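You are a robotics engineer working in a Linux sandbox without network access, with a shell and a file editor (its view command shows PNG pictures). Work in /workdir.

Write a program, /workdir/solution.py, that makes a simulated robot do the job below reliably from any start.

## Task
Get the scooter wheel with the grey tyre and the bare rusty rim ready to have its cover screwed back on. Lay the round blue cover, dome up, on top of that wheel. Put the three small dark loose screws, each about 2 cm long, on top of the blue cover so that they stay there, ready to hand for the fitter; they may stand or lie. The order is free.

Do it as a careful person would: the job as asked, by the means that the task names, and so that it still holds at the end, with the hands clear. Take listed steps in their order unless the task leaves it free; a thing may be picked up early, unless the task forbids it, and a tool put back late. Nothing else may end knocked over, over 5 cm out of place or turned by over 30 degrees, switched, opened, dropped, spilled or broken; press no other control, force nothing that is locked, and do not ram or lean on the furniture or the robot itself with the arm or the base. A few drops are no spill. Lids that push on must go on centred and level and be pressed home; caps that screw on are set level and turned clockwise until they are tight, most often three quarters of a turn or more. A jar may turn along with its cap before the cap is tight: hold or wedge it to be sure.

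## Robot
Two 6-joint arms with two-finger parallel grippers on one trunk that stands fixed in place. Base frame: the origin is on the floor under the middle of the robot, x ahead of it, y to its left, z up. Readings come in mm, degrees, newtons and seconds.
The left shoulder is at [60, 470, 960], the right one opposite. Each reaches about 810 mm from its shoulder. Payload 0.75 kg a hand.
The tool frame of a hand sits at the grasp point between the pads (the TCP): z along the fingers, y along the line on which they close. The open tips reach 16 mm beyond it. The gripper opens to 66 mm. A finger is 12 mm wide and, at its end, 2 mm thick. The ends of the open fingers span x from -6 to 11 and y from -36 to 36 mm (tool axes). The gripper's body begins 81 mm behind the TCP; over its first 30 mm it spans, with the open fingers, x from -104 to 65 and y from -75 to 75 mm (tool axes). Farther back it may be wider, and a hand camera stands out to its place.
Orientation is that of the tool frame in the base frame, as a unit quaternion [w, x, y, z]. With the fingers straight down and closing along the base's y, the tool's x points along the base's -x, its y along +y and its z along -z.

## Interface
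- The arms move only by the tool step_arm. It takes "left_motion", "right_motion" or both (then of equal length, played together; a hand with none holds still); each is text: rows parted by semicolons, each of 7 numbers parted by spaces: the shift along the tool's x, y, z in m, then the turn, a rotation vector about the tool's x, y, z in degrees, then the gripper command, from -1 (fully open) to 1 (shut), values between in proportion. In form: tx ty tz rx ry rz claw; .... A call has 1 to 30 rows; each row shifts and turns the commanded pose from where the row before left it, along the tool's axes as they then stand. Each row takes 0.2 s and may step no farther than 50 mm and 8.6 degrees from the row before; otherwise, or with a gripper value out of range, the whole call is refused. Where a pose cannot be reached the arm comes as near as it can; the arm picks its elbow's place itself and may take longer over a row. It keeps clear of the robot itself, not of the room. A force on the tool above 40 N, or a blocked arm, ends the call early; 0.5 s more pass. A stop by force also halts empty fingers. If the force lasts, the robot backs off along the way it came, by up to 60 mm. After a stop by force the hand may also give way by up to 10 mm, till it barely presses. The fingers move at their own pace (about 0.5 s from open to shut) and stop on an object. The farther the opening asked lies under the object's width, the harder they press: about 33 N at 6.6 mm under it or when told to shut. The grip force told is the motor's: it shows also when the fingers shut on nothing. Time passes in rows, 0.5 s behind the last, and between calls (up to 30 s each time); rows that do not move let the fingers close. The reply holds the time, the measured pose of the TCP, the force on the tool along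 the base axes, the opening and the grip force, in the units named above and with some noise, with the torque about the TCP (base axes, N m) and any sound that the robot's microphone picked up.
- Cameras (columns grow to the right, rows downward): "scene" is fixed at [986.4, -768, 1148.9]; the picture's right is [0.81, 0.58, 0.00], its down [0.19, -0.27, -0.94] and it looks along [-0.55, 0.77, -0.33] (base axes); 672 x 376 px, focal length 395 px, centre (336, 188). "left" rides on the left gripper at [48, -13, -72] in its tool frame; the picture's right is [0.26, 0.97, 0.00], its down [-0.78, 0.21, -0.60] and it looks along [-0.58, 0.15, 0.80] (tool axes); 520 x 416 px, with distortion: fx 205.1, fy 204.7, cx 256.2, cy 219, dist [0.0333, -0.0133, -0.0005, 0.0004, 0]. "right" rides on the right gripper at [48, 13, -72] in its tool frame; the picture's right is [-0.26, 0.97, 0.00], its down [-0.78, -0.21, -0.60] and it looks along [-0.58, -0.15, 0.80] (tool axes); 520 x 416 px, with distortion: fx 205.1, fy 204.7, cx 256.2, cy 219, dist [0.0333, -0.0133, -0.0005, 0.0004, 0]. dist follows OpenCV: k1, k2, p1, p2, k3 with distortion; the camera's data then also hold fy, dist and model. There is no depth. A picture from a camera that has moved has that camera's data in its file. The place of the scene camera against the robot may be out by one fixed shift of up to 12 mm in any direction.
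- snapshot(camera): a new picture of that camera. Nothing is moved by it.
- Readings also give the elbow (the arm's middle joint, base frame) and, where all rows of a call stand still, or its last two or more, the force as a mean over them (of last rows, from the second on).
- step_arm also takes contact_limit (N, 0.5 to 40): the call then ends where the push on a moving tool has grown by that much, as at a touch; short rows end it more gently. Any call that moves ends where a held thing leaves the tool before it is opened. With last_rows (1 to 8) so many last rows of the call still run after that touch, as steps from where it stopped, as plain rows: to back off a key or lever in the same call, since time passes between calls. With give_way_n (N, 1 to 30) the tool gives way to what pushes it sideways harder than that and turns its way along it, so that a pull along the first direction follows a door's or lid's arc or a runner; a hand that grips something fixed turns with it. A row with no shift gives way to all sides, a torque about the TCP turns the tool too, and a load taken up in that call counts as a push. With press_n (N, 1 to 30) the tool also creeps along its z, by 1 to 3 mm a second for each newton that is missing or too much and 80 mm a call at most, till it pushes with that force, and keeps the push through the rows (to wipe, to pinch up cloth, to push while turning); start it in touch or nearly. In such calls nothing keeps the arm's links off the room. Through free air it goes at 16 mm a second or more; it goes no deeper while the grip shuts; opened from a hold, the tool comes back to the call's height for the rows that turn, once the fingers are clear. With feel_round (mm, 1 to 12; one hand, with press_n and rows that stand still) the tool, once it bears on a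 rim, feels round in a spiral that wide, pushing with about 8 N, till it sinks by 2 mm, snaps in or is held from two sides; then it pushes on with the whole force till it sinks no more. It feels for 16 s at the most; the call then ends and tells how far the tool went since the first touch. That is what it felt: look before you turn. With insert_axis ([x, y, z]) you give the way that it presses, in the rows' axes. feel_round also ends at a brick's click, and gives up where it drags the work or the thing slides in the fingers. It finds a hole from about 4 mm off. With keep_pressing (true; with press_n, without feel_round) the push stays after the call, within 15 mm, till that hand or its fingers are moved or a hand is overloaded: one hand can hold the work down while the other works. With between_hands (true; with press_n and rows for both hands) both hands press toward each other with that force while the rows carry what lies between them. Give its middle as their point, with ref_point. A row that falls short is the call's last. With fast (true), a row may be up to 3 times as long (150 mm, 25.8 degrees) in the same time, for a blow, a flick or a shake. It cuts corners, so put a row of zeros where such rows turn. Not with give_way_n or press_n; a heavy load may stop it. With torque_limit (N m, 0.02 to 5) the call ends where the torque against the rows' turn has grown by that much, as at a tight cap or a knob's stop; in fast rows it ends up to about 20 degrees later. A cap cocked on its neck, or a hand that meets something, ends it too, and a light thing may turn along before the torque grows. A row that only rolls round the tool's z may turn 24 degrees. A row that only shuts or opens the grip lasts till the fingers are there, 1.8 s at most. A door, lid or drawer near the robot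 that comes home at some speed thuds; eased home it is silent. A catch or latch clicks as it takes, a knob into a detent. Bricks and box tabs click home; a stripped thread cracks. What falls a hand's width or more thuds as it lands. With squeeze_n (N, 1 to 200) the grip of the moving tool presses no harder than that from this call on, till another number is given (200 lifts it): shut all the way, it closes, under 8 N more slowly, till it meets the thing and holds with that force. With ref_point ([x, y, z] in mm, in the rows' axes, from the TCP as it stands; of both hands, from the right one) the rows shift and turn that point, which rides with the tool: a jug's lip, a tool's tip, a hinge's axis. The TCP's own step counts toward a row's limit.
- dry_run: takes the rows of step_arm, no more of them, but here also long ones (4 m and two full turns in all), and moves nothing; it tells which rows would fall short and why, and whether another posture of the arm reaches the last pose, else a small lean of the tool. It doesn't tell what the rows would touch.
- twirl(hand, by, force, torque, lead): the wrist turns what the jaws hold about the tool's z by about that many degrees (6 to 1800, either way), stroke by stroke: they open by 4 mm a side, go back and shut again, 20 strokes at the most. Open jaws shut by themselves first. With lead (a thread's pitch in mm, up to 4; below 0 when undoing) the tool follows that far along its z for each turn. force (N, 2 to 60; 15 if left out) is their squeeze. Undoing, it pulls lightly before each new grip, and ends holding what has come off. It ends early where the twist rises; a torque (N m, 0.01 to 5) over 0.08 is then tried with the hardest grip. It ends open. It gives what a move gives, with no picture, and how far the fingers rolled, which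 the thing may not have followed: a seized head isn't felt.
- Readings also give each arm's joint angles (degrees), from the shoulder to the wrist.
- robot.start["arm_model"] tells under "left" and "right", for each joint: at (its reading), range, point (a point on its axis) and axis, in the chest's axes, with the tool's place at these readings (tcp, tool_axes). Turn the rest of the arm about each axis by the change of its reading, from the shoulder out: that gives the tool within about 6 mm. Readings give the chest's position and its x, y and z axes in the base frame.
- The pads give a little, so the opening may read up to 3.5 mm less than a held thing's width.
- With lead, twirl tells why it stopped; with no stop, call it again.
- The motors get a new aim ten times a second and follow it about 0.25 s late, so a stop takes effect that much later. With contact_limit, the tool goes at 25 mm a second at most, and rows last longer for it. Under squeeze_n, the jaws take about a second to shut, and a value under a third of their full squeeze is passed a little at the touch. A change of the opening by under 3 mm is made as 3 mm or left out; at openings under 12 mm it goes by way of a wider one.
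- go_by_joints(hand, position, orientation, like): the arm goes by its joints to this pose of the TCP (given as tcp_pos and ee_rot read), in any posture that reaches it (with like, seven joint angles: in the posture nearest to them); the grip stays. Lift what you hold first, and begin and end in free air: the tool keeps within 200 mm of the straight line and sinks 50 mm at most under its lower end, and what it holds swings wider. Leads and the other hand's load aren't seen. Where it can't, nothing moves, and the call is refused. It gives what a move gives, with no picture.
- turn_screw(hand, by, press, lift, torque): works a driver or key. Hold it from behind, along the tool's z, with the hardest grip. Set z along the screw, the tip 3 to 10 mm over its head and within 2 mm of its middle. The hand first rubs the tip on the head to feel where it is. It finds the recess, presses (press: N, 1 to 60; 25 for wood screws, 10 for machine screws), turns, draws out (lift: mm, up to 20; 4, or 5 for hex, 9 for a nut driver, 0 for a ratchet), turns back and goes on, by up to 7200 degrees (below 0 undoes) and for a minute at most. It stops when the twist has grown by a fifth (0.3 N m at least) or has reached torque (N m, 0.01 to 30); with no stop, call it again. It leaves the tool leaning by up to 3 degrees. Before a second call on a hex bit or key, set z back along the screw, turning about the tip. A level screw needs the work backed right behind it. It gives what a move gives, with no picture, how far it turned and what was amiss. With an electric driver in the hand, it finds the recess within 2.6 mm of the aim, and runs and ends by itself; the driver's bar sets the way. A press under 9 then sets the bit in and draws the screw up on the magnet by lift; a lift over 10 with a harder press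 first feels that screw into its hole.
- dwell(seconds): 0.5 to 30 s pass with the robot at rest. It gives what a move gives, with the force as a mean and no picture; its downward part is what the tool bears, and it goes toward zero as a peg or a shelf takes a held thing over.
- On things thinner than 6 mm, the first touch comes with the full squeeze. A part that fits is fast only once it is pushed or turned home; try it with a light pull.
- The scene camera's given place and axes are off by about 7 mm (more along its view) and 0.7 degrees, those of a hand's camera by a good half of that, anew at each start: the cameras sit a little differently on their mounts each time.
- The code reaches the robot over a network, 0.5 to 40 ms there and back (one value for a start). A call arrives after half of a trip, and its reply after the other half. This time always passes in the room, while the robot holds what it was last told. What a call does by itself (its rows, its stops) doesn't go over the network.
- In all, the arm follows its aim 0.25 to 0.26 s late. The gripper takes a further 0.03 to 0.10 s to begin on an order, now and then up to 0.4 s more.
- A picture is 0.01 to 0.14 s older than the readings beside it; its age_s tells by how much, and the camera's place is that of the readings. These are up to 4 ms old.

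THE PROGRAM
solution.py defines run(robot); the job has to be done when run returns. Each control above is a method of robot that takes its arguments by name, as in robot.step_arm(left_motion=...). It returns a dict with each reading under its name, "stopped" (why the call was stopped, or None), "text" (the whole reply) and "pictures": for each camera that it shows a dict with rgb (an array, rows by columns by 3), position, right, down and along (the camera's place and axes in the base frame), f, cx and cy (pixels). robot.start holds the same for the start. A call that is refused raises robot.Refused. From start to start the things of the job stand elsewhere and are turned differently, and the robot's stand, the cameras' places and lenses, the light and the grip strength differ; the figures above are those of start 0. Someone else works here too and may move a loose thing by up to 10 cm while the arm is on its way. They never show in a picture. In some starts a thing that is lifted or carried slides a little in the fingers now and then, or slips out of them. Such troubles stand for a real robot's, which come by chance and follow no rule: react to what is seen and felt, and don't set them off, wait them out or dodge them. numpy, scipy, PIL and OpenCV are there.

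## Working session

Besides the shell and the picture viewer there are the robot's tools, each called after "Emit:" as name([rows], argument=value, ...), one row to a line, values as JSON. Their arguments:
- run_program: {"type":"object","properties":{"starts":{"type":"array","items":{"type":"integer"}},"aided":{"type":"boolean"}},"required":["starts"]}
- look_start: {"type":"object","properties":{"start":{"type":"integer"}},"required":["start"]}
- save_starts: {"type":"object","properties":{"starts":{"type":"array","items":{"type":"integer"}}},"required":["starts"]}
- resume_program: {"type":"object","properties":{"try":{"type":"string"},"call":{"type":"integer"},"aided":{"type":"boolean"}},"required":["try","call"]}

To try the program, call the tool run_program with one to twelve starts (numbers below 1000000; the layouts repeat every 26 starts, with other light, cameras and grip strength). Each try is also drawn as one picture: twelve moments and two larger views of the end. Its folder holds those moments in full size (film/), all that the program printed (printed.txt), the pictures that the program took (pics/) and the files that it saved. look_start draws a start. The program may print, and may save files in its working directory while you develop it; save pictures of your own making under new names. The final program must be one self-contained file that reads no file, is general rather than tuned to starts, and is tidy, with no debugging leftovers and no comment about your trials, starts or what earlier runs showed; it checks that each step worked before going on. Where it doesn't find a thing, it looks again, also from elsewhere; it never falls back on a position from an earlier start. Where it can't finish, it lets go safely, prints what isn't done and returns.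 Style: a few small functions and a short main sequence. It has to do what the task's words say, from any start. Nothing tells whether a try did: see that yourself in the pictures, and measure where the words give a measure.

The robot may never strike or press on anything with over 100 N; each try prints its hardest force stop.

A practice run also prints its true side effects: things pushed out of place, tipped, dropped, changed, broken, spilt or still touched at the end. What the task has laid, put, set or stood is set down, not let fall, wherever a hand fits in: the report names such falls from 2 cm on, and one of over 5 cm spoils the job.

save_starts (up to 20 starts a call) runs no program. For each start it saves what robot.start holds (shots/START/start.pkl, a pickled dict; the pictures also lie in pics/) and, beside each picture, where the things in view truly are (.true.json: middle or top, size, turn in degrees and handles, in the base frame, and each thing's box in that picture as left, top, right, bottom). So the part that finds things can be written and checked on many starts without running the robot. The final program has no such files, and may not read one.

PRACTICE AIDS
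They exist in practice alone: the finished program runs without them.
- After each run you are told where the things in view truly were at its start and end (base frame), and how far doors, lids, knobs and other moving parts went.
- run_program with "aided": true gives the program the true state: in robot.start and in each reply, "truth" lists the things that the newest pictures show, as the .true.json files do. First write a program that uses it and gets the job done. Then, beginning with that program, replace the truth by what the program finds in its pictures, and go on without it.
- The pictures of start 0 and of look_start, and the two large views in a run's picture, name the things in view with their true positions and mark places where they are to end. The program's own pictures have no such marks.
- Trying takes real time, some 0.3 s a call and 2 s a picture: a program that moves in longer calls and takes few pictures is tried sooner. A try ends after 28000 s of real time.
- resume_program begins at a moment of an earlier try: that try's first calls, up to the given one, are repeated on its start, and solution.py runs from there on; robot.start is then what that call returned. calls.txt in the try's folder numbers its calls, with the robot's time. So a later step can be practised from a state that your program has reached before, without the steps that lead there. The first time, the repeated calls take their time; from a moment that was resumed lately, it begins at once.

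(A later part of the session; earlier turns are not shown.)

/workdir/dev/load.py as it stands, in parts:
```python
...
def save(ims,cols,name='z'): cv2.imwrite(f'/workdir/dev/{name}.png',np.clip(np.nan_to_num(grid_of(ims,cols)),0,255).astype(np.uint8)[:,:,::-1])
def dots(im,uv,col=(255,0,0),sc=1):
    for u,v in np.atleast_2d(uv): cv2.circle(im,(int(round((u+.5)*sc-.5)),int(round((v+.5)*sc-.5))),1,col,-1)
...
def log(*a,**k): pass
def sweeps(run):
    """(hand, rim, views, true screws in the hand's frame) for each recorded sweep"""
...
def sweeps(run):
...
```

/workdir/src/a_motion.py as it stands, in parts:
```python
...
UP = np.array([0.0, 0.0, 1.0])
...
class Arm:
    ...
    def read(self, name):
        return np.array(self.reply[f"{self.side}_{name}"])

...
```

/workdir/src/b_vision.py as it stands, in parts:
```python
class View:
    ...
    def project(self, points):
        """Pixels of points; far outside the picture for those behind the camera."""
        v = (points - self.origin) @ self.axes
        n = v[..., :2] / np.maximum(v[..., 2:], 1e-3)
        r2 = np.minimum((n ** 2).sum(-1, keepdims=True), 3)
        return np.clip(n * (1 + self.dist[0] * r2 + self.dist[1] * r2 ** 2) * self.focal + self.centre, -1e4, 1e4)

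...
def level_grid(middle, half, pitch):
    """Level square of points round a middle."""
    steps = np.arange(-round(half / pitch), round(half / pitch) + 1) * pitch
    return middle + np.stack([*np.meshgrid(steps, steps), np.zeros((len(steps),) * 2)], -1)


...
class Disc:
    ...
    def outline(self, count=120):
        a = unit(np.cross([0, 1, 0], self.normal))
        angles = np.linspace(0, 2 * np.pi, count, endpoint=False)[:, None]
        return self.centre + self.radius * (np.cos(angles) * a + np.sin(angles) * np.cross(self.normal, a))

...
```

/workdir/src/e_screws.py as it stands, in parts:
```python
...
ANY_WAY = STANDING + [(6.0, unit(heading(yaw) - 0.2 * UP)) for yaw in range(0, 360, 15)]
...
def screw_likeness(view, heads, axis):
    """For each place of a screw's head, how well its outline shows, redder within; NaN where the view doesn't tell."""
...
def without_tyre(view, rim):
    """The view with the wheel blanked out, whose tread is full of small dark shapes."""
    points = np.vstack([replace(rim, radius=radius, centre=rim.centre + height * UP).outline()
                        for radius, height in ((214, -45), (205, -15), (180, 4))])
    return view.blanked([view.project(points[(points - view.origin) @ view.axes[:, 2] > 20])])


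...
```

```bash
cd /workdir && cat dev/x_tyre.py dev/spy.py dev/load.py; cat dev/show.py dev/t49.py dev/t47.py
```

```text
def experiment(robot):
    left, right = Hand(robot, "left"), Hand(robot, "right")
    rim = survey_wheel(right); W = things(robot.start, "scooter wheel")[0]
    rng = np.random.default_rng(int(abs(rim.centre[0]) * 1000) % 9999)
    def mine(c): return np.r_[(np.array(c) - W + rim.centre)[:2], rim.centre[2] - 84]
    def true_near(p):
        t = min(last_truth("cover screw"), key=lambda t: np.linalg.norm(mine(t["centre"]) - p)); return mine(t["centre"]), t
    def radius(p): return round(np.linalg.norm((p - rim.centre)[:2]))
    # clear the others away, then work with one screw
    def put(ends, at, axis_yaw):
        best = None
        for lean, yaw, roll in product((4, 12), range(-60, 121, 10), (0,) if abs((ends[1] - ends[0])[2]) < 11 else (-22, 22)):
            R = turn(roll * heading(yaw)) @ attitude(yaw, lean); head, tip = ends @ R.T
            p = at - (head + tip) / 2 * [1, 1, 0] - (min(head[2], tip[2] + 3) - 7) * UP
            s = abs(unit((tip - head)[:2]) @ heading(axis_yaw)[:2]) + min(clearance(p, R, rim, []), 8) / 8
            if (not best or s > best[0]) and right.reaches(p, R) and right.reaches(p + 150 * UP, R): best = s, p, R
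        _, p, R = best
        right.rise(rim.centre[2] + 60); right.move(p * [1, 1, 0] + (rim.centre[2] + 60) * UP, attitude(30, 10)); right.move(p + 60 * UP, R); right.settle(p + 12 * UP, R, 2, pace=6); right.sink(p, R)
        right.grip(24); right.withdraw(40 * UP, pace=6)
    def push(at, goal):
        p, t = true_near(at); inward = heading(yaw_of(rim.centre - p)); R = attitude(yaw_of(inward), 40)
        s = Screw(p - 26 * inward, 6.0, -UP, 1); right.opening = 7
        right.rise(rim.centre[2] + 20); right.move(astride(s, R, 70), R); right.move(astride(s, R, 24), R, pace=6); right.touch_down(astride(s, R, 11), R)
        for _ in range(40):
            right.nudge(3 * inward, 2); p, t = true_near(p)
            if radius(p) <= goal or radius(right.pose()[0]) < 232: break
        right.withdraw(-40 * R[:, 2], pace=8); right.rise(rim.centre[2] + 80)
        return true_near(p)
    ends = None
    for k, spot in enumerate(([-60, -480], [40, -480], None)):
        for _ in range(3):
            try:
                loose = [s for s in loose_screws(right, rim, [(rim.centre + [x, -480, -84], 0) for x in (-60, 40) for _ in range(9)]) if s.head[1] > rim.centre[1] - 440]
                ends = fetch_screw(right, loose, rim, [])
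                if spot: put(ends, rim.centre + [*spot, -84], 0); right.rise(rim.centre[2] + 80)
                break
            except Trouble as t:
                log("trouble", t); right.let_go(); right.rise(rim.centre[2] + 80)
    for cycle in range(5):
        a = rng.uniform(-128, -75); at = rim.centre + 278 * heading(a) - 84 * UP
        try:
            put(ends, at, a + 90 + rng.uniform(-30, 30)); p, t = push(at, rng.uniform(221, 236))
        except Trouble as t:
            log("TROUBLE", "harness", t); return
        views = []
        for strip in STRIPS[:2]:
            note("sweep", right, rim); views.append(sweep(right, rim, *strip)); note("swept", right, rim)
        tried, story = [], []
        for attempt in range(4):
            found = [s for s in find_screws(views[-1], rim, ANY_WAY) if s.head[1] > rim.centre[1] - 420]
            if not found: story.append("unseen"); break
            s = found[0]
            story.append(f"r{radius(s.head)} {'S' if s.stands() else round(np.degrees(np.arccos(s.axis @ heading(yaw_of(rim.centre - s.head)))))} L{s.likeness:.2f}/{true_distance(s.head - rim.centre + W)}")
            try:
                ends = fetch_screw(right, found[:1], rim, tried); story.append("GOT"); break
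            except Trouble as t:
                story.append("raked" if "new place" in str(t) else str(t)[:40]); right.let_go(); right.rise(rim.centre[2] + 80)
                note("sweep", right, rim); views.append(sweep(right, rim, *STRIPS[1])); note("swept", right, rim)
        log("TROUBLE", f"true r{radius(p)}:", "; ".join(story))
        if story[-1] != "GOT": return


# ---- practice-only recorder
import pickle, resource
LOG=[]
def keep(e):
    with open('log.pkl','ab') as f: pickle.dump(e,f)
    LOG.append({k:v for k,v in e.items() if k!='pic'})
class Spy:
    def __init__(s,robot): s._r=robot; s.start=robot.start; s.Refused=robot.Refused; s.last=robot.start; keep(dict(tag='start',r=robot.start))
    def __getattr__(s,name):
        def call(**kw):
            r=getattr(s._r,name)(**kw)
            if name=='snapshot': keep(dict(tag='snap',hand=kw['camera'],r={**s.last,'pictures':None},pic=r['pictures'][kw['camera']],truth=r.get('truth')))
            elif name!='dry_run':
                s.last=r; keep(dict(tag=name,kw=kw,r=r))
                odd=[l[:90] for l in r['text'].split('\n') if 'so far' not in l and l!=r['stopped'] and any(w in l for w in ('reach','sound','stop','slip','left the','heard'))]
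                if odd or r['stopped']: log('TROUBLE','!!',r['time'],r['stopped'],odd)
            return r
        return call
def things(r,name): return [np.array(x['centre']) for x in r['truth'] if x['name']==name]
_run=globals().get('run')
def run(robot):
    np.set_printoptions(precision=1,suppress=True,linewidth=200)
    (globals().get('experiment') or _run)(Spy(robot))
    log('MB',resource.getrusage(resource.RUSAGE_SELF).ru_maxrss//1024,'cpu',resource.getrusage(resource.RUSAGE_SELF).ru_utime)
def last_truth(name):
    last=next(e for e in LOG[::-1] if e['tag'] not in ('snap','note'))['r']
    return [t for t in last.get('truth') or [] if t['name']==name]
def log(*a,truth=None):
    if isinstance(truth,str): T=last_truth(truth)
    elif truth is not None: T=sorted(last_truth('cover screw'),key=lambda t:np.linalg.norm(t['centre']-truth))[:1]
    else: T=[]
    w=[*[round(float(x),2) if isinstance(x,(float,np.floating)) else x for x in a],*[f"| {[int(c) for c in t['centre']]} tilt {t['tilt']} yaw {t['yaw']}" for t in T]]
    with open('log.txt','a') as f: print(f'[{len(LOG)}]',*w,file=f)
    if a[0]=='TROUBLE': print(*w)
def note(what,hand,*a): keep(dict(tag='note',what=what,offset=hand.offset.copy(),lens=hand.lens.copy(),a=[x.centre if isinstance(x,Disc) else x for x in a]))
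def true_distance(p):
    T=[]
    for e in LOG[::-1][:40]:
        T+=[t['centre'] for t in e.get('truth') or [] if t['name']=='cover screw']
    return int(min([np.linalg.norm((np.array(c)-p)[:2]) for c in T],default=-1))
import glob,pickle,json,sys,time
exec(''.join(open(f).read() for f in sorted(glob.glob('/workdir/src/[a-y]*.py'))))
np.set_printoptions(precision=1,suppress=True,linewidth=200,sign=' ')
def snaps(run):
    L=[]; f=open(f'/workdir/runs/{run}/log.pkl','rb')
    while f.peek(1): L.append(pickle.load(f))
    if isinstance(L[0],list): L=L[0]
    return L,[e for e in L if e['tag']=='snap']
def grid_of(ims,cols):
    h=max(i.shape[0] for i in ims); w=max(i.shape[1] for i in ims)
    ims=[cv2.copyMakeBorder(i,0,h-i.shape[0],0,w-i.shape[1],0) for i in ims]
    while len(ims)%cols: ims.append(np.zeros_like(ims[0]))
    return np.vstack([np.hstack(ims[i:i+cols]) for i in range(0,len(ims),cols)])
def save(ims,cols,name='z'): cv2.imwrite(f'/workdir/dev/{name}.png',np.clip(np.nan_to_num(grid_of(ims,cols)),0,255).astype(np.uint8)[:,:,::-1])
def dots(im,uv,col=(255,0,0),sc=1):
    for u,v in np.atleast_2d(uv): cv2.circle(im,(int(round((u+.5)*sc-.5)),int(round((v+.5)*sc-.5))),1,col,-1)
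class Fake:
    def __init__(s,L): s.start=L[0]['r']
    def snapshot(s,camera): return dict(pictures={camera:s.pic})
def shot(H,e):
    H.robot.pic=e['pic']; H.reply=e['r']; return H.snapshot()
def things(r,name): return [np.array(x['centre']) for x in r['truth'] if x['name']==name]
def log(*a,**k): pass
def sweeps(run):
    """(hand, rim, views, true screws in the hand's frame) for each recorded sweep"""
    L,S=snaps(run); H=Hand(Fake(L),'right'); out=[]
    for i,e in enumerate(L):
        if e['tag']=='note' and e['what']=='sweep':
            H.lens,H.offset=e['lens'],e['offset']; j=next((j for j in range(i+1,len(L)) if L[j]['tag']=='note'),len(L))
            V=[H.cleared(shot(H,x)) for x in L[i:j] if x['tag']=='snap']; rim=e['a'][0]
            W=things(L[0]['r'],'scooter wheel')[0]; T={}
            for x in L[i:j+2]:
                for t in x.get('truth') or []:
                    if t['name']=='cover screw': T[tuple(t['centre'])]=t['tilt']
            out.append((H,rim,V,[(np.array(c)+rim-W-[0,0,41],t) for c,t in T.items()]))
    return out
def sweeps(run):
    L,S=snaps(run); out=[]; W=things(L[0]['r'],'scooter wheel')[0]
    for i,e in enumerate(L):
        if e['tag']=='note' and e['what']=='sweep':
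            H=Hand(Fake(L),'right'); H.lens,H.offset=e['lens'],e['offset']; j=next((j for j in range(i+1,len(L)) if L[j]['tag']=='note'),len(L))
            rim=replace(RIM,centre=e['a'][0],normal=UP); V=[H.cleared(shot(H,x)) for x in L[i:j] if x['tag']=='snap']; T={}
            for x in L[i:j+2]:
                for t in x.get('truth') or []:
                    if t['name']=='cover screw' and t['centre'][2]<800: T[tuple(t['centre'])]=t['tilt']
            out.append((H,rim,V,[(np.array(c)+rim.centre-W-[0,0,41],t) for c,t in T.items()]))
    return out
import sys,cv2,numpy as np,glob
run=sys.argv[1]; ims=[]
for n in sys.argv[2:]:
    im=cv2.imread(f'/workdir/runs/{run}/pics/{int(n):03d}_right.png')[50:330,100:420]; im=np.uint8(255*(im/255.)**0.7); cv2.putText(im,n,(4,18),0,0.6,(0,255,255),2); ims.append(im)
c=3
while len(ims)%c: ims.append(0*ims[0])
cv2.imwrite('/workdir/dev/z.png',np.vstack([np.hstack(ims[i:i+c]) for i in range(0,len(ims),c)]))
exec(open('dev/load.py').read())
L,S=snaps(sys.argv[1]); ims=[]
for i in map(int,sys.argv[2:]):
    assert L[i]['tag']=='snap'; ims.append(L[i]['pic']['rgb'][60:330,110:410])
save([cv2.resize(i,None,fx=1.5,fy=1.5) for i in ims],2)
exec(open('dev/load.py').read())
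L,S=snaps(sys.argv[1])
for i in range(int(sys.argv[2]),int(sys.argv[3])):
    e=L[i]
    if e['tag'] in('snap','note','start'): continue
    r=e['r']; print(i,r['time'],np.array(r['right_tcp_pos']),np.array(r['right_joint angles'])[[0,1,3,4,5,6]],np.array(r['right_contact_force']).round())
```

```bash
cd /workdir && for s in 28 34 26; do echo "== $s"; cut -c1-220 runs/029_start$s/log.txt; done
```

```text
== 28
[9] right [ 2.4  3.3 -7.2] [-0.   0.3  0.   2.9 -0.4  1.9] [463.9 -59.6 809.5] 0.82 [91, 82, 98]
[29] loose [(77, 'S', 7), (68, 'S', 11), (62, 'S', 9)]
[29]  grasp 79 16 17.55
[32]   hover 95 0.86 | [345, -319, 730] tilt 0 yaw -91.0
[34]   hover 45 0.9 | [345, -319, 730] tilt 0 yaw -91.0
[42]   bench -0.52 | [345, -319, 730] tilt 0 yaw -91.0
[43]   align 0.9 [-1.7  2.2 -7.6] | [345, -319, 730] tilt 0 yaw -91.0
[47]   align 0.92 [-0.7 -0.5  0.7] | [345, -319, 730] tilt 0 yaw -91.0
[48]   grip 10.7 0 | [344, -318, 730] tilt 1 yaw -90.0
[78] loose [(68, 'S', 10), (65, 'S', 7), (39, 'S', 167)]
[78]  grasp 8 4 54.39
[81]   hover 95 0.83 | [466, -419, 730] tilt 0 yaw 93.0
[83]   hover 45 0.84 | [466, -419, 730] tilt 0 yaw 93.0
[91]   bench -1.45 | [466, -419, 730] tilt 0 yaw 93.0
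[92]   align 0.78 [-0.3 -0.  -8. ] | [466, -419, 730] tilt 0 yaw 93.0
[96]   align 0.78 [-0.5  0.3  0.1] | [466, -419, 730] tilt 0 yaw 93.0
[97]   grip 10.7 0 | [466, -419, 730] tilt 0 yaw 93.0
[129] loose [(63, 'S', 7)]
[129]  grasp 65 16 15.13
[132]   hover 95 0.68 | [420, -310, 730] tilt 0 yaw -108.0
[134]   hover 45 0.71 | [420, -310, 730] tilt 0 yaw -108.0
[142]   bench -0.86 | [420, -310, 730] tilt 0 yaw -108.0
[143]   align 0.72 [-1.7  0.7 -7.8] | [420, -310, 730] tilt 0 yaw -108.0
[147]   align 0.73 [ 1.7 -0.2  0.5] | [420, -310, 730] tilt 0 yaw -108.0
[148]   grip 10.4 0 | [420, -310, 730] tilt 1 yaw -107.0
[232]  grasp 95 44 11.06
[235]   hover 95 0.68 | [477, -295, 725] tilt 79 yaw -51.0
[237]   hover 45 0.7 | [477, -295, 725] tilt 79 yaw -51.0
[245]   bench 0.31 | [477, -295, 725] tilt 79 yaw -51.0
[246]   align 0.67 [-6.3  2.1  5.4] | [477, -295, 725] tilt 79 yaw -51.0
[254]   align 0.54 [0.3 0.7 0.7] | [477, -295, 725] tilt 79 yaw -51.0
[255]   grip 3.9 19 | [479, -289, 728] tilt 104 yaw 35.0
[256] TROUBLE true r225: r219 158 L0.47/8; GOT
[345]  grasp 85 48 -19.47
[348]   hover 95 0.47 | [422, -287, 725] tilt 79 yaw -173.0
[371]  grasp 85 44 -21.63
[374]   hover 95 0.49 | [422, -287, 725] tilt 79 yaw -173.0
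[397]  grasp 61 48 3.54
[400]   hover 95 0.35 | [422, -287, 725] tilt 79 yaw -173.0
[423]  grasp 79 44 6.8
[426]   hover 95 0.6 | [422, -287, 725] tilt 79 yaw -173.0
[428]   hover 45 0.65 | [422, -287, 725] tilt 79 yaw -173.0
[436]   bench 0.34 | [422, -287, 725] tilt 79 yaw -173.0
[437]   align 0.52 [-8.3  0.8  7.2] | [422, -287, 725] tilt 79 yaw -173.0
[442]   align 0.55 [-3.3 -1.6  4.1] | [422, -287, 725] tilt 79 yaw -173.0
[447]   align 0.6 [ 1.  -0.1 -1.3] | [422, -287, 725] tilt 79 yaw -173.0
[448]   grip 10.4 -4 | [423, -287, 725] tilt 79 yaw -170.0
[449] TROUBLE true r222: r211 70 L0.42/191; the screw is not where it was seen; r210 87 L0.38/198; the screw is not where it was seen; r269 78 L0.39/248; the screw is not where it was seen; r216 164 L0.41/8; GOT
[540]  grasp 95 16 14.79
[543]   hover 95 0.74 | [433, -313, 725] tilt 79 yaw 43.0
[545]   hover 45 0.76 | [433, -313, 725] tilt 79 yaw 43.0
[553]   bench -1.19 | [433, -313, 725] tilt 79 yaw 43.0
[554]   align 0.69 [-1.9 -2.2  0.2] | [433, -313, 725] tilt 79 yaw 43.0
[555]   grip 10.7 2 | [432, -313, 726] tilt 78 yaw 38.0
[556] TROUBLE true r246: r239 155 L0.59/7; GOT
[569] TROUBLE harness the right hand cannot reach [ 270. -335.  759.]
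[569] MB 282 cpu 209.65
== 34
[9] right [-11.2  -4.5   7.6] [-0.   0.2  0.   0.9 -3.1 -0.9] [530.  -16.6 811.5] 0.66 [91, 66, 76]
[29] loose [(69, 'S', 12), (68, 'S', 13), (64, 'S', 13)]
[29]  grasp 9 8 15.21
[32]   hover 95 0.85 | [449, -332, 730] tilt 0 yaw -154.0
[34]   hover 45 0.19 | [499, -310, 730] tilt 0 yaw 95.0
[34] trouble the screw is not where it was seen
[57] loose [(68, 'S', 12), (66, 'S', 13)]
[57]  grasp 30 16 15.13
[60]   hover 95 0.87 | [499, -310, 730] tilt 0 yaw 95.0
[62]   hover 45 0.87 | [499, -310, 730] tilt 0 yaw 95.0
[71]   bench -1.19 | [499, -310, 730] tilt 0 yaw 95.0
[72]   align 0.7 [ 0.1 -1.1 -8.3] | [499, -310, 730] tilt 0 yaw 95.0
[76]   align 0.8 [-2.1  1.2 -1.2] | [499, -310, 730] tilt 0 yaw 95.0
[77]   grip 10.6 0 | [500, -311, 730] tilt 2 yaw 95.0
[106] loose [(66, 'S', 13)]
[106]  grasp 11 12 59.89
[109]   hover 95 0.75 | [639, -358, 730] tilt 0 yaw -125.0
[111]   hover 45 0.82 | [639, -358, 730] tilt 0 yaw -125.0
[120]   bench -2.6 | [639, -358, 730] tilt 0 yaw -125.0
[121]   align 0.73 [-2.3  0.8 -7.7] | [639, -358, 730] tilt 0 yaw -125.0
[127]   align 0.7 [ 0.2 -0.8  0.9] | [639, -358, 730] tilt 0 yaw -125.0
[128]   grip 10.6 0 | [639, -357, 730] tilt 1 yaw -126.0
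[158] loose []
[158] loose [(53, 'L', 18), (48, 'L', 10)]
[158]  grasp 77 16 14.19
[161]   hover 95 0.62 | [483, -245, 725] tilt 79 yaw 169.0
[163]   hover 45 0.59 | [483, -245, 725] tilt 79 yaw 169.0
[172]   bench -1.51 | [483, -245, 725] tilt 79 yaw 169.0
[173]   align 0.51 [-1.9  1.5  0. ] | [483, -245, 725] tilt 79 yaw 169.0
[174]   grip 10.4 -9 | [488, -244, 726] tilt 80 yaw 163.0
[267]  grasp 105 48 -5.97
[270]   hover 95 0.62 | [424, -221, 725] tilt 79 yaw -132.0
[272]   hover 45 0.72 | [424, -221, 725] tilt 79 yaw -132.0
[278]   rake 20 44 [ 3.5 -2.8  2.2] | [425, -215, 724] tilt 79 yaw -126.0
[279]   raked -0.99 | [421, -221, 725] tilt 79 yaw -147.0
[302]  grasp 65 32 9.74
[305]   hover 95 0.66 | [421, -221, 725] tilt 79 yaw -147.0
[307]   hover 45 0.57 | [421, -221, 725] tilt 79 yaw -147.0
[316]   bench -0.02 | [421, -221, 725] tilt 79 yaw -147.0
[317]   align 0.59 [-3.4  3.1  1.7] | [421, -221, 725] tilt 79 yaw -147.0
[323]   align 0.39 [ 1.3  1.  -1.1] | [421, -221, 725] tilt 79 yaw -147.0
[346]  grasp 66 48 -28.07
[349]   hover 95 0.44 | [421, -221, 725] tilt 79 yaw -147.0
[372]  grasp 125 48 -13.07
[375]   hover 95 0.69 | [421, -221, 725] tilt 79 yaw -147.0
[377]   hover 45 0.66 | [421, -221, 725] tilt 79 yaw -147.0
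[382]   bench 18.87 | [421, -221, 725] tilt 79 yaw -147.0
[405] TROUBLE true r223: r221 93 L0.43/6; raked; r225 78 L0.42/4; the screw is not between the fingers; r208 80 L0.39/219; the screw is not where it was seen; r224 78 L0.40/3; something is in the way of the fingers
[405] MB 280 cpu 163.55
== 26
[9] right [ 1.9  0.4 -8.5] [-0.   0.3  0.  -1.1  1.1 -1.5] [569.8 -73.4 809.9] 0.79 [88, 78, 95]
[29] loose [(76, 'S', 2), (73, 'S', 3), (57, 'S', 3)]
[29]  grasp 66 8 15.21
[32]   hover 95 0.84 | [485, -344, 730] tilt 0 yaw 30.0
[34]   hover 45 0.87 | [485, -344, 730] tilt 0 yaw 30.0
[43]   bench -1.99 | [485, -344, 730] tilt 0 yaw 30.0
[44]   align 0.86 [-1.1  0.1 -7.9] | [485, -344, 730] tilt 0 yaw 30.0
[48]   align 0.89 [-1.  -1.4  0.1] | [485, -344, 730] tilt 0 yaw 30.0
[49]   grip 10.5 0 | [484, -344, 730] tilt 0 yaw 30.0
[82] loose [(71, 'S', 3), (59, 'S', 3)]
[82]  grasp 58 16 15.13
[85]   hover 95 0.84 | [518, -319, 730] tilt 0 yaw 62.0
[87]   hover 45 0.86 | [518, -319, 730] tilt 0 yaw 62.0
[96]   bench -1.21 | [518, -319, 730] tilt 0 yaw 62.0
[97]   align 0.78 [-1.5  0.3 -7.9] | [518, -319, 730] tilt 0 yaw 62.0
[100]   align 0.8 [-0.5 -0.8  0.5] | [518, -319, 730] tilt 0 yaw 62.0
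[101]   grip 10.5 0 | [518, -319, 730] tilt 0 yaw 62.0
[139] loose [(56, 'S', 3)]
[139]  grasp 7 20 43.05
[142]   hover 95 0.69 | [678, -394, 730] tilt 0 yaw -140.0
[144]   hover 45 0.74 | [678, -394, 730] tilt 0 yaw -140.0
[154]   bench -1.93 | [678, -394, 730] tilt 0 yaw -140.0
[155]   align 0.76 [-3.4 -1.5 -7.3] | [678, -394, 730] tilt 0 yaw -140.0
[162]   align 0.76 [-4.8 -1.1 -0.5] | [678, -394, 730] tilt 0 yaw -140.0
[166]   align 0.78 [-0.4  1.1 -0.3] | [678, -394, 730] tilt 0 yaw -140.0
[167]   grip 10.5 0 | [679, -396, 730] tilt 1 yaw -139.0
[258]  grasp 61 16 15.13
[261]   hover 95 0.79 | [477, -313, 725] tilt 79 yaw -24.0
[263]   hover 45 0.84 | [477, -313, 725] tilt 79 yaw -24.0
[272]   bench -1.11 | [477, -313, 725] tilt 79 yaw -24.0
[273]   align 0.79 [-0.8  1.8 -0.2] | [477, -313, 725] tilt 79 yaw -24.0
[274]   grip 10.5 -6 | [480, -315, 725] tilt 78 yaw -23.0
[275] TROUBLE true r260: r251 166 L0.60/9; GOT
[288] TROUBLE harness the right hand cannot reach [ 655. -439.  805.]
[288] MB 221 cpu 42.51
```

```bash
cd /workdir && cat > dev/t53.py <<'EOF'
exec(open('dev/load.py').read())
# per-view likeness at the true near-tyre screw, for each recorded sweep
for run in sys.argv[1:]:
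    for n,(H,rim,V,T) in enumerate(sweeps(run)):
        T=[(c,t) for c,t in T if np.linalg.norm((c-rim.centre)[:2])<250]
        if not T or not V: continue
        c,t=T[-1]
        row=[];row2=[]
        for v in V:
            for vv,r in ((without_tyre(v,rim),row),(v,row2)):
                g=level_grid(c*[1,1,0]+(rim.centre[2]-84)*UP,15,1.5)
                best=max(np.nan_to_num(screw_likeness(vv,g,ax),nan=-0.01).max() for h,ax in ANY_WAY[1:])
                r.append(int(100*best))
        print(run,n,'r',int(np.linalg.norm((c-rim.centre)[:2])),'z',int(V[0].origin[2]-rim.centre[2]),row,row2,[int(np.linalg.norm(v.origin-c)) for v in V])
EOF
python dev/t53.py 029_start28 029_start34
```

```text
029_start28 0 r 245 z 140 [-1, 25, 19, 46, 42, 31, -1, -1] [-1, 25, 19, 46, 42, 31, -1, -1] [295, 269, 246, 230, 224, 225, 236, 256]
029_start28 1 r 245 z 139 [-1, 35, 12, 47, 42, 36, -1, -1] [-1, 35, 12, 47, 42, 36, -1, -1] [296, 269, 246, 230, 223, 225, 237, 256]
029_start28 2 r 245 z 139 [-1, 43, 21, 46, 41, 38, -1, -1] [-1, 43, 21, 46, 41, 38, -1, -1] [295, 268, 245, 232, 223, 226, 236, 257]
029_start28 3 r 225 z 141 [-1, -1, -1, -1, 62, 56, 46, -1] [-1, -1, -1, -1, 62, 56, 46, -1] [344, 309, 282, 258, 242, 231, 232, 242]
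029_start28 4 r 225 z 47 [76, 41, 44, 50, 49, 15, 55, 51] [76, 41, 44, 50, 49, 15, 55, 51] [254, 224, 201, 180, 164, 155, 155, 163]
029_start28 5 r 222 z 141 [-1, -1, -1, 53, 56, 51, -1, -1] [-1, -1, -1, 53, 56, 51, -1, -1] [306, 279, 256, 240, 235, 236, 249, 266]
029_start28 6 r 222 z 50 [40, 42, 50, 51, 17, 55, 48, -1] [40, 42, 50, 51, 17, 55, 48, -1] [219, 195, 175, 162, 158, 163, 174, 189]
029_start28 7 r 222 z 47 [36, 41, 43, 52, 24, 49, 52, -1] [36, 41, 43, 52, 24, 49, 52, -1] [216, 196, 175, 165, 158, 162, 172, 190]
029_start28 8 r 222 z 47 [45, 45, 43, 50, 26, 53, 54, -1] [45, 45, 43, 50, 26, 53, 54, -1] [216, 196, 176, 162, 157, 164, 173, 190]
029_start28 9 r 222 z 49 [43, 45, 42, 49, 22, 57, 56, -1] [43, 45, 42, 49, 22, 57, 56, -1] [217, 194, 176, 164, 158, 162, 172, 190]
029_start28 10 r 245 z 144 [-1, -1, 48, 65, 69, 67, -1, -1] [-1, -1, 48, 65, 69, 67, -1, -1] [311, 279, 257, 237, 227, 227, 236, 254]
029_start28 11 r 245 z 51 [61, 59, 69, 62, 18, 60, 59, 19] [61, 59, 69, 62, 18, 60, 59, 19] [217, 192, 168, 153, 143, 146, 158, 172]
029_start34 1 r 228 z 127 [-1, 57, 50, 52, 56, 30, -1, -1] [-1, 57, 50, 52, 56, 30, -1, -1] [293, 264, 241, 226, 220, 223, 226, 232]
029_start34 2 r 228 z 127 [-1, 49, 46, 60, 56, 33, -1, -1] [-1, 49, 46, 60, 56, 33, -1, -1] [293, 265, 242, 226, 221, 224, 226, 232]
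029_start34 3 r 228 z 126 [-1, 63, 39, 53, 55, 41, -1, -1] [-1, 63, 39, 53, 55, 41, -1, -1] [292, 264, 241, 226, 220, 223, 226, 233]
029_start34 4 r 222 z 126 [34, -1, 48, 48, -1, -1, -1, -1] [34, -1, 48, 48, -1, -1, -1, -1] [266, 246, 232, 229, 234, 248, 258, 274]
029_start34 5 r 222 z 32 [43, 52, 34, 0, 50, -1, -1, -1] [43, 52, 34, 0, 50, -1, -1, -1] [176, 161, 153, 155, 164, 180, 201, 218]
029_start34 6 r 224 z 30 [39, 55, 17, 10, 50, -1, -1, -1] [39, 55, 17, 10, 50, -1, -1, -1] [172, 160, 153, 155, 165, 183, 203, 219]
029_start34 7 r 224 z 31 [41, 48, 24, 11, 45, -1, -1, -1] [41, 48, 24, 11, 45, -1, -1, -1] [172, 160, 153, 155, 167, 182, 205, 219]
029_start34 8 r 224 z 34 [40, 51, 22, 12, 52, -1, -1, -1] [40, 51, 22, 12, 52, -1, -1, -1] [174, 160, 154, 157, 166, 181, 202, 220]
029_start34 9 r 224 z 31 [45, 46, 21, 11, 51, -1, -1, -1] [45, 46, 21, 11, 51, -1, -1, -1] [173, 160, 153, 155, 165, 183, 204, 222]
```

```bash
cd /workdir && cat > dev/t54.py <<'EOF'
exec(open('dev/load.py').read())
run,n=sys.argv[1],int(sys.argv[2])
H,rim,V,T=sweeps(run)[n]
T=[(c,t) for c,t in T if np.linalg.norm((c-rim.centre)[:2])<250]; c,t=T[-1]
ims=[]
for v in V:
    w=without_tyre(v,rim); u=v.project(c[None])[0]
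    im=255*(np.nan_to_num(v.rgb)/255)**0.6; im[np.isnan(w.rgb[...,0])]*=[0.6,1,0.6]
    im=cv2.copyMakeBorder(im,60,60,60,60,0); x,y=np.clip(u.round().astype(int),0,[519,415])
    im=cv2.resize(im[y+20:y+100,x+20:x+100],None,fx=4,fy=4,interpolation=cv2.INTER_CUBIC); ims.append(im)
save(ims,4)
EOF
python dev/t54.py 029_start28 6; cp dev/z.png dev/z1.png; python dev/t54.py 029_start34 5; python - <<'EOF'
import cv2,numpy as np
a=cv2.imread('/workdir/dev/z1.png');b=cv2.imread('/workdir/dev/z.png');cv2.imwrite('/workdir/dev/z.png',np.vstack([a,b]))
EOF
```

```text
(no output)
```

View /workdir/dev/z.png

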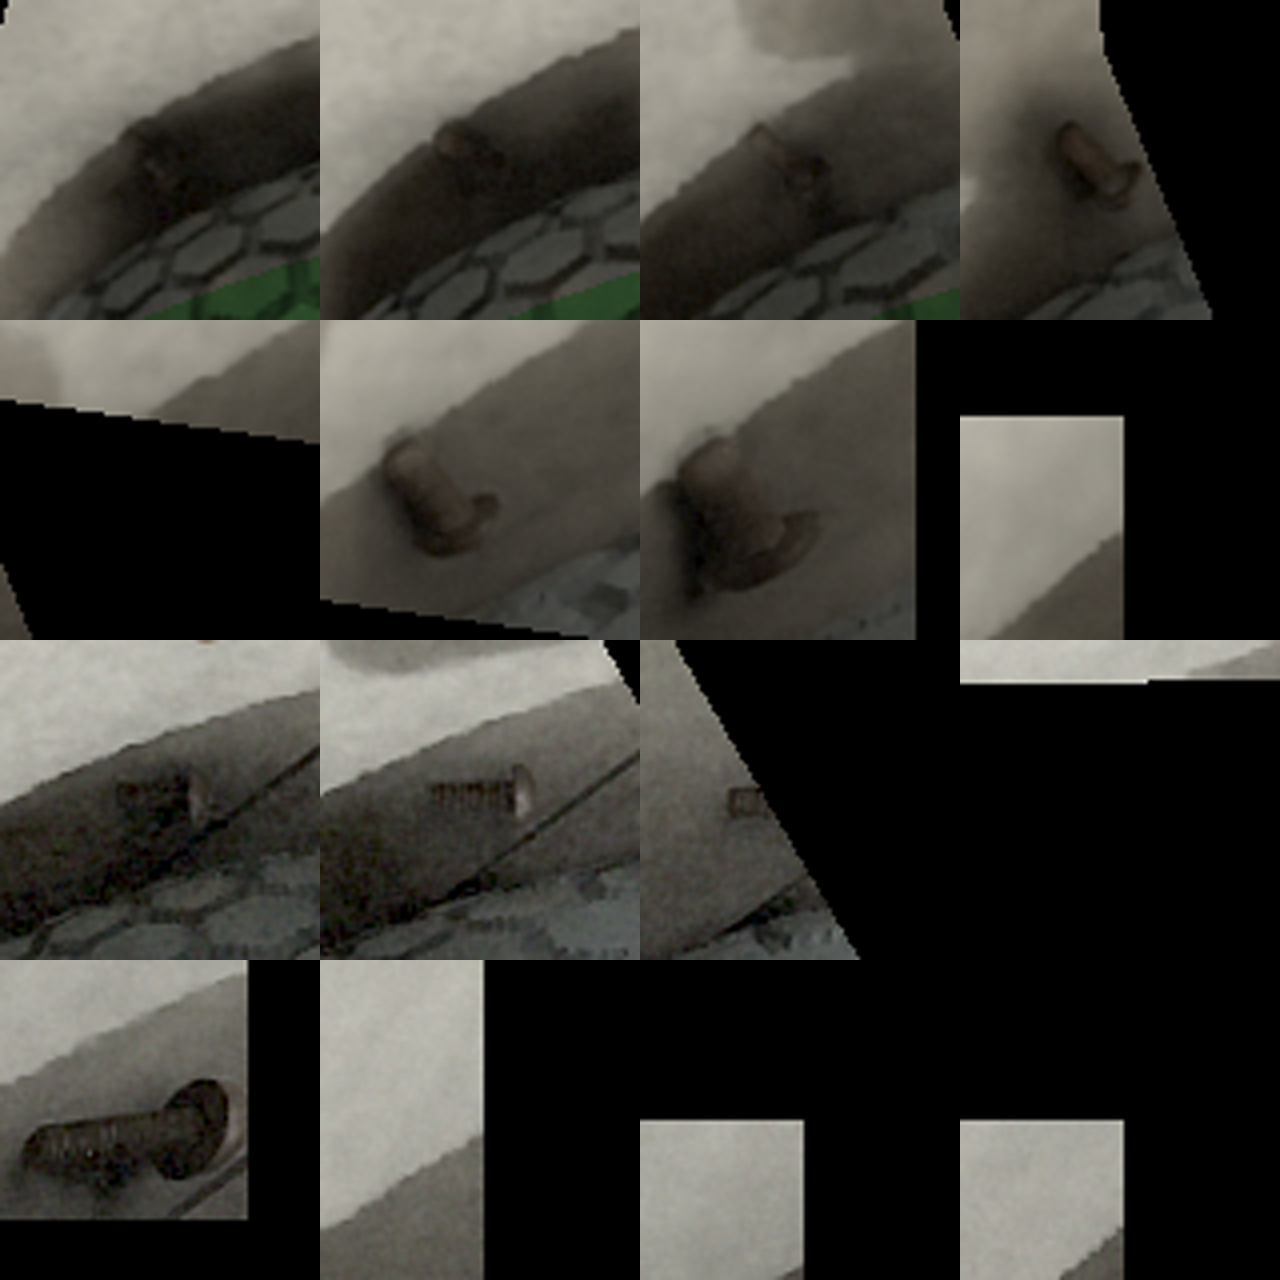

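```bash
cd /workdir && cat > dev/t55.py <<'EOF'
exec(open('dev/load.py').read())
ims=[]
for run,n,k in (('029_start28',6,2),('029_start28',6,5),('029_start34',5,1),('029_start34',5,4)):
    H,rim,V,T=sweeps(run)[n]; v=V[k]
    im=np.ascontiguousarray(255*(np.nan_to_num(v.rgb)/255)**0.6)
    im=cv2.resize(im,None,fx=1.4,fy=1.4)
    for (r,h),col in (((214,-45),(255,0,0)),((200,-90),(0,255,0)),((180,-90),(0,255,255)),((212,-70),(255,255,0))):
        dots(im,v.project(replace(rim,radius=r,centre=rim.centre+h*UP).outline(240)),col,1.4)
    ims.append(im)
save(ims,2)
EOF
python dev/t55.py
```

```text
(no output)
```

View /workdir/dev/z.png

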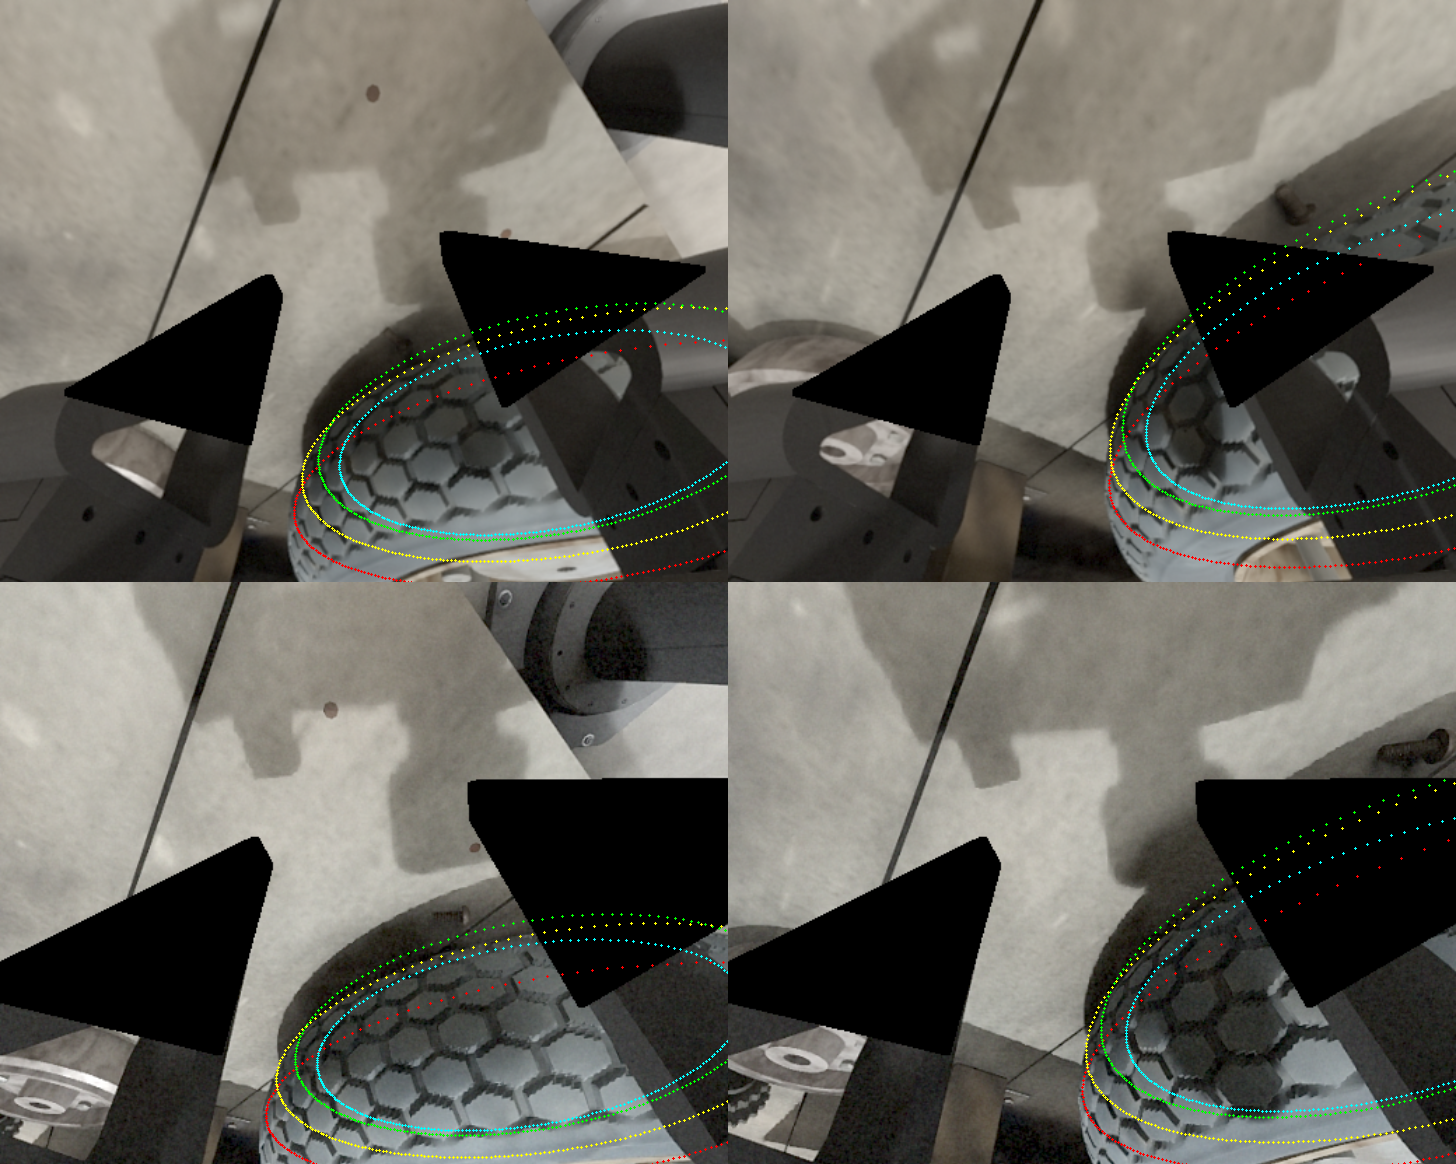

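```bash
cd /workdir && nproc && free -g | head -2 && sed -i 's/for radius, height in ((214, -45), (205, -15), (180, 4))\])/for radius, height in ((184, -90), (214, -45), (205, -15), (180, 4))])/' src/e_screws.py && grep -n "184, -90" src/e_screws.py && cat > dev/t56.py <<'EOF'
exec(open('dev/load.py').read())
import os
from multiprocessing import Pool
def one(run):
    out=[]
    try: SW=sweeps(run)
    except Exception as e: return out
    for n,(H,rim,V,T) in enumerate(SW):
        for c,t in T:
            if t>30: out.append((run,n,int(np.linalg.norm((c-rim.centre)[:2])),int(V[0].origin[2]-rim.centre[2]) if V else 0,int(V[0].origin[1]-rim.centre[1]) if V else 0))
    return out
runs=sorted(os.path.basename(os.path.dirname(f)) for f in glob.glob('runs/*/log.pkl'))
with Pool(4) as p: R=sum(p.map(one,runs),[])
import collections
D=collections.defaultdict(list)
for r in R: D[r[0]].append(r[1:3])
for k,v in D.items(): print(k,len(v),sorted({r for n,r in v}))
EOF
python dev/t56.py
```

```text
2
               total        used        free      shared  buff/cache   available
Mem:               3           0           3           0           0           3
100:                        for radius, height in ((184, -90), (214, -45), (205, -15), (180, 4))])
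011_start6 2 [218, 344]
012_start1 2 [255]
012_start4 3 [271]
013_start6 3 [276]
013_start9 2 [264]
014_start2 2 [380]
014_start9 4 [267, 302]
015_start12 2 [238]
016_start19 3 [278]
016_start20 2 [268]
016_start21 8 [225, 226]
016_start28 3 [349]
018_start18 2 [278]
018_start30 1 [233]
018_start33 3 [321]
020_start34 2 [347]
020_start37 4 [359, 362]
021_start26 2 [236]
021_start34 2 [253]
024_start106 3 [373]
024_start108 3 [305]
025_start114 3 [238, 275]
025_start116 2 [274]
026_start123 3 [313]
026_start129 2 [261]
029_start26 9 [260, 478, 484]
029_start28 30 [222, 225, 245, 477, 483]
029_start34 24 [222, 224, 228, 466, 485]
```

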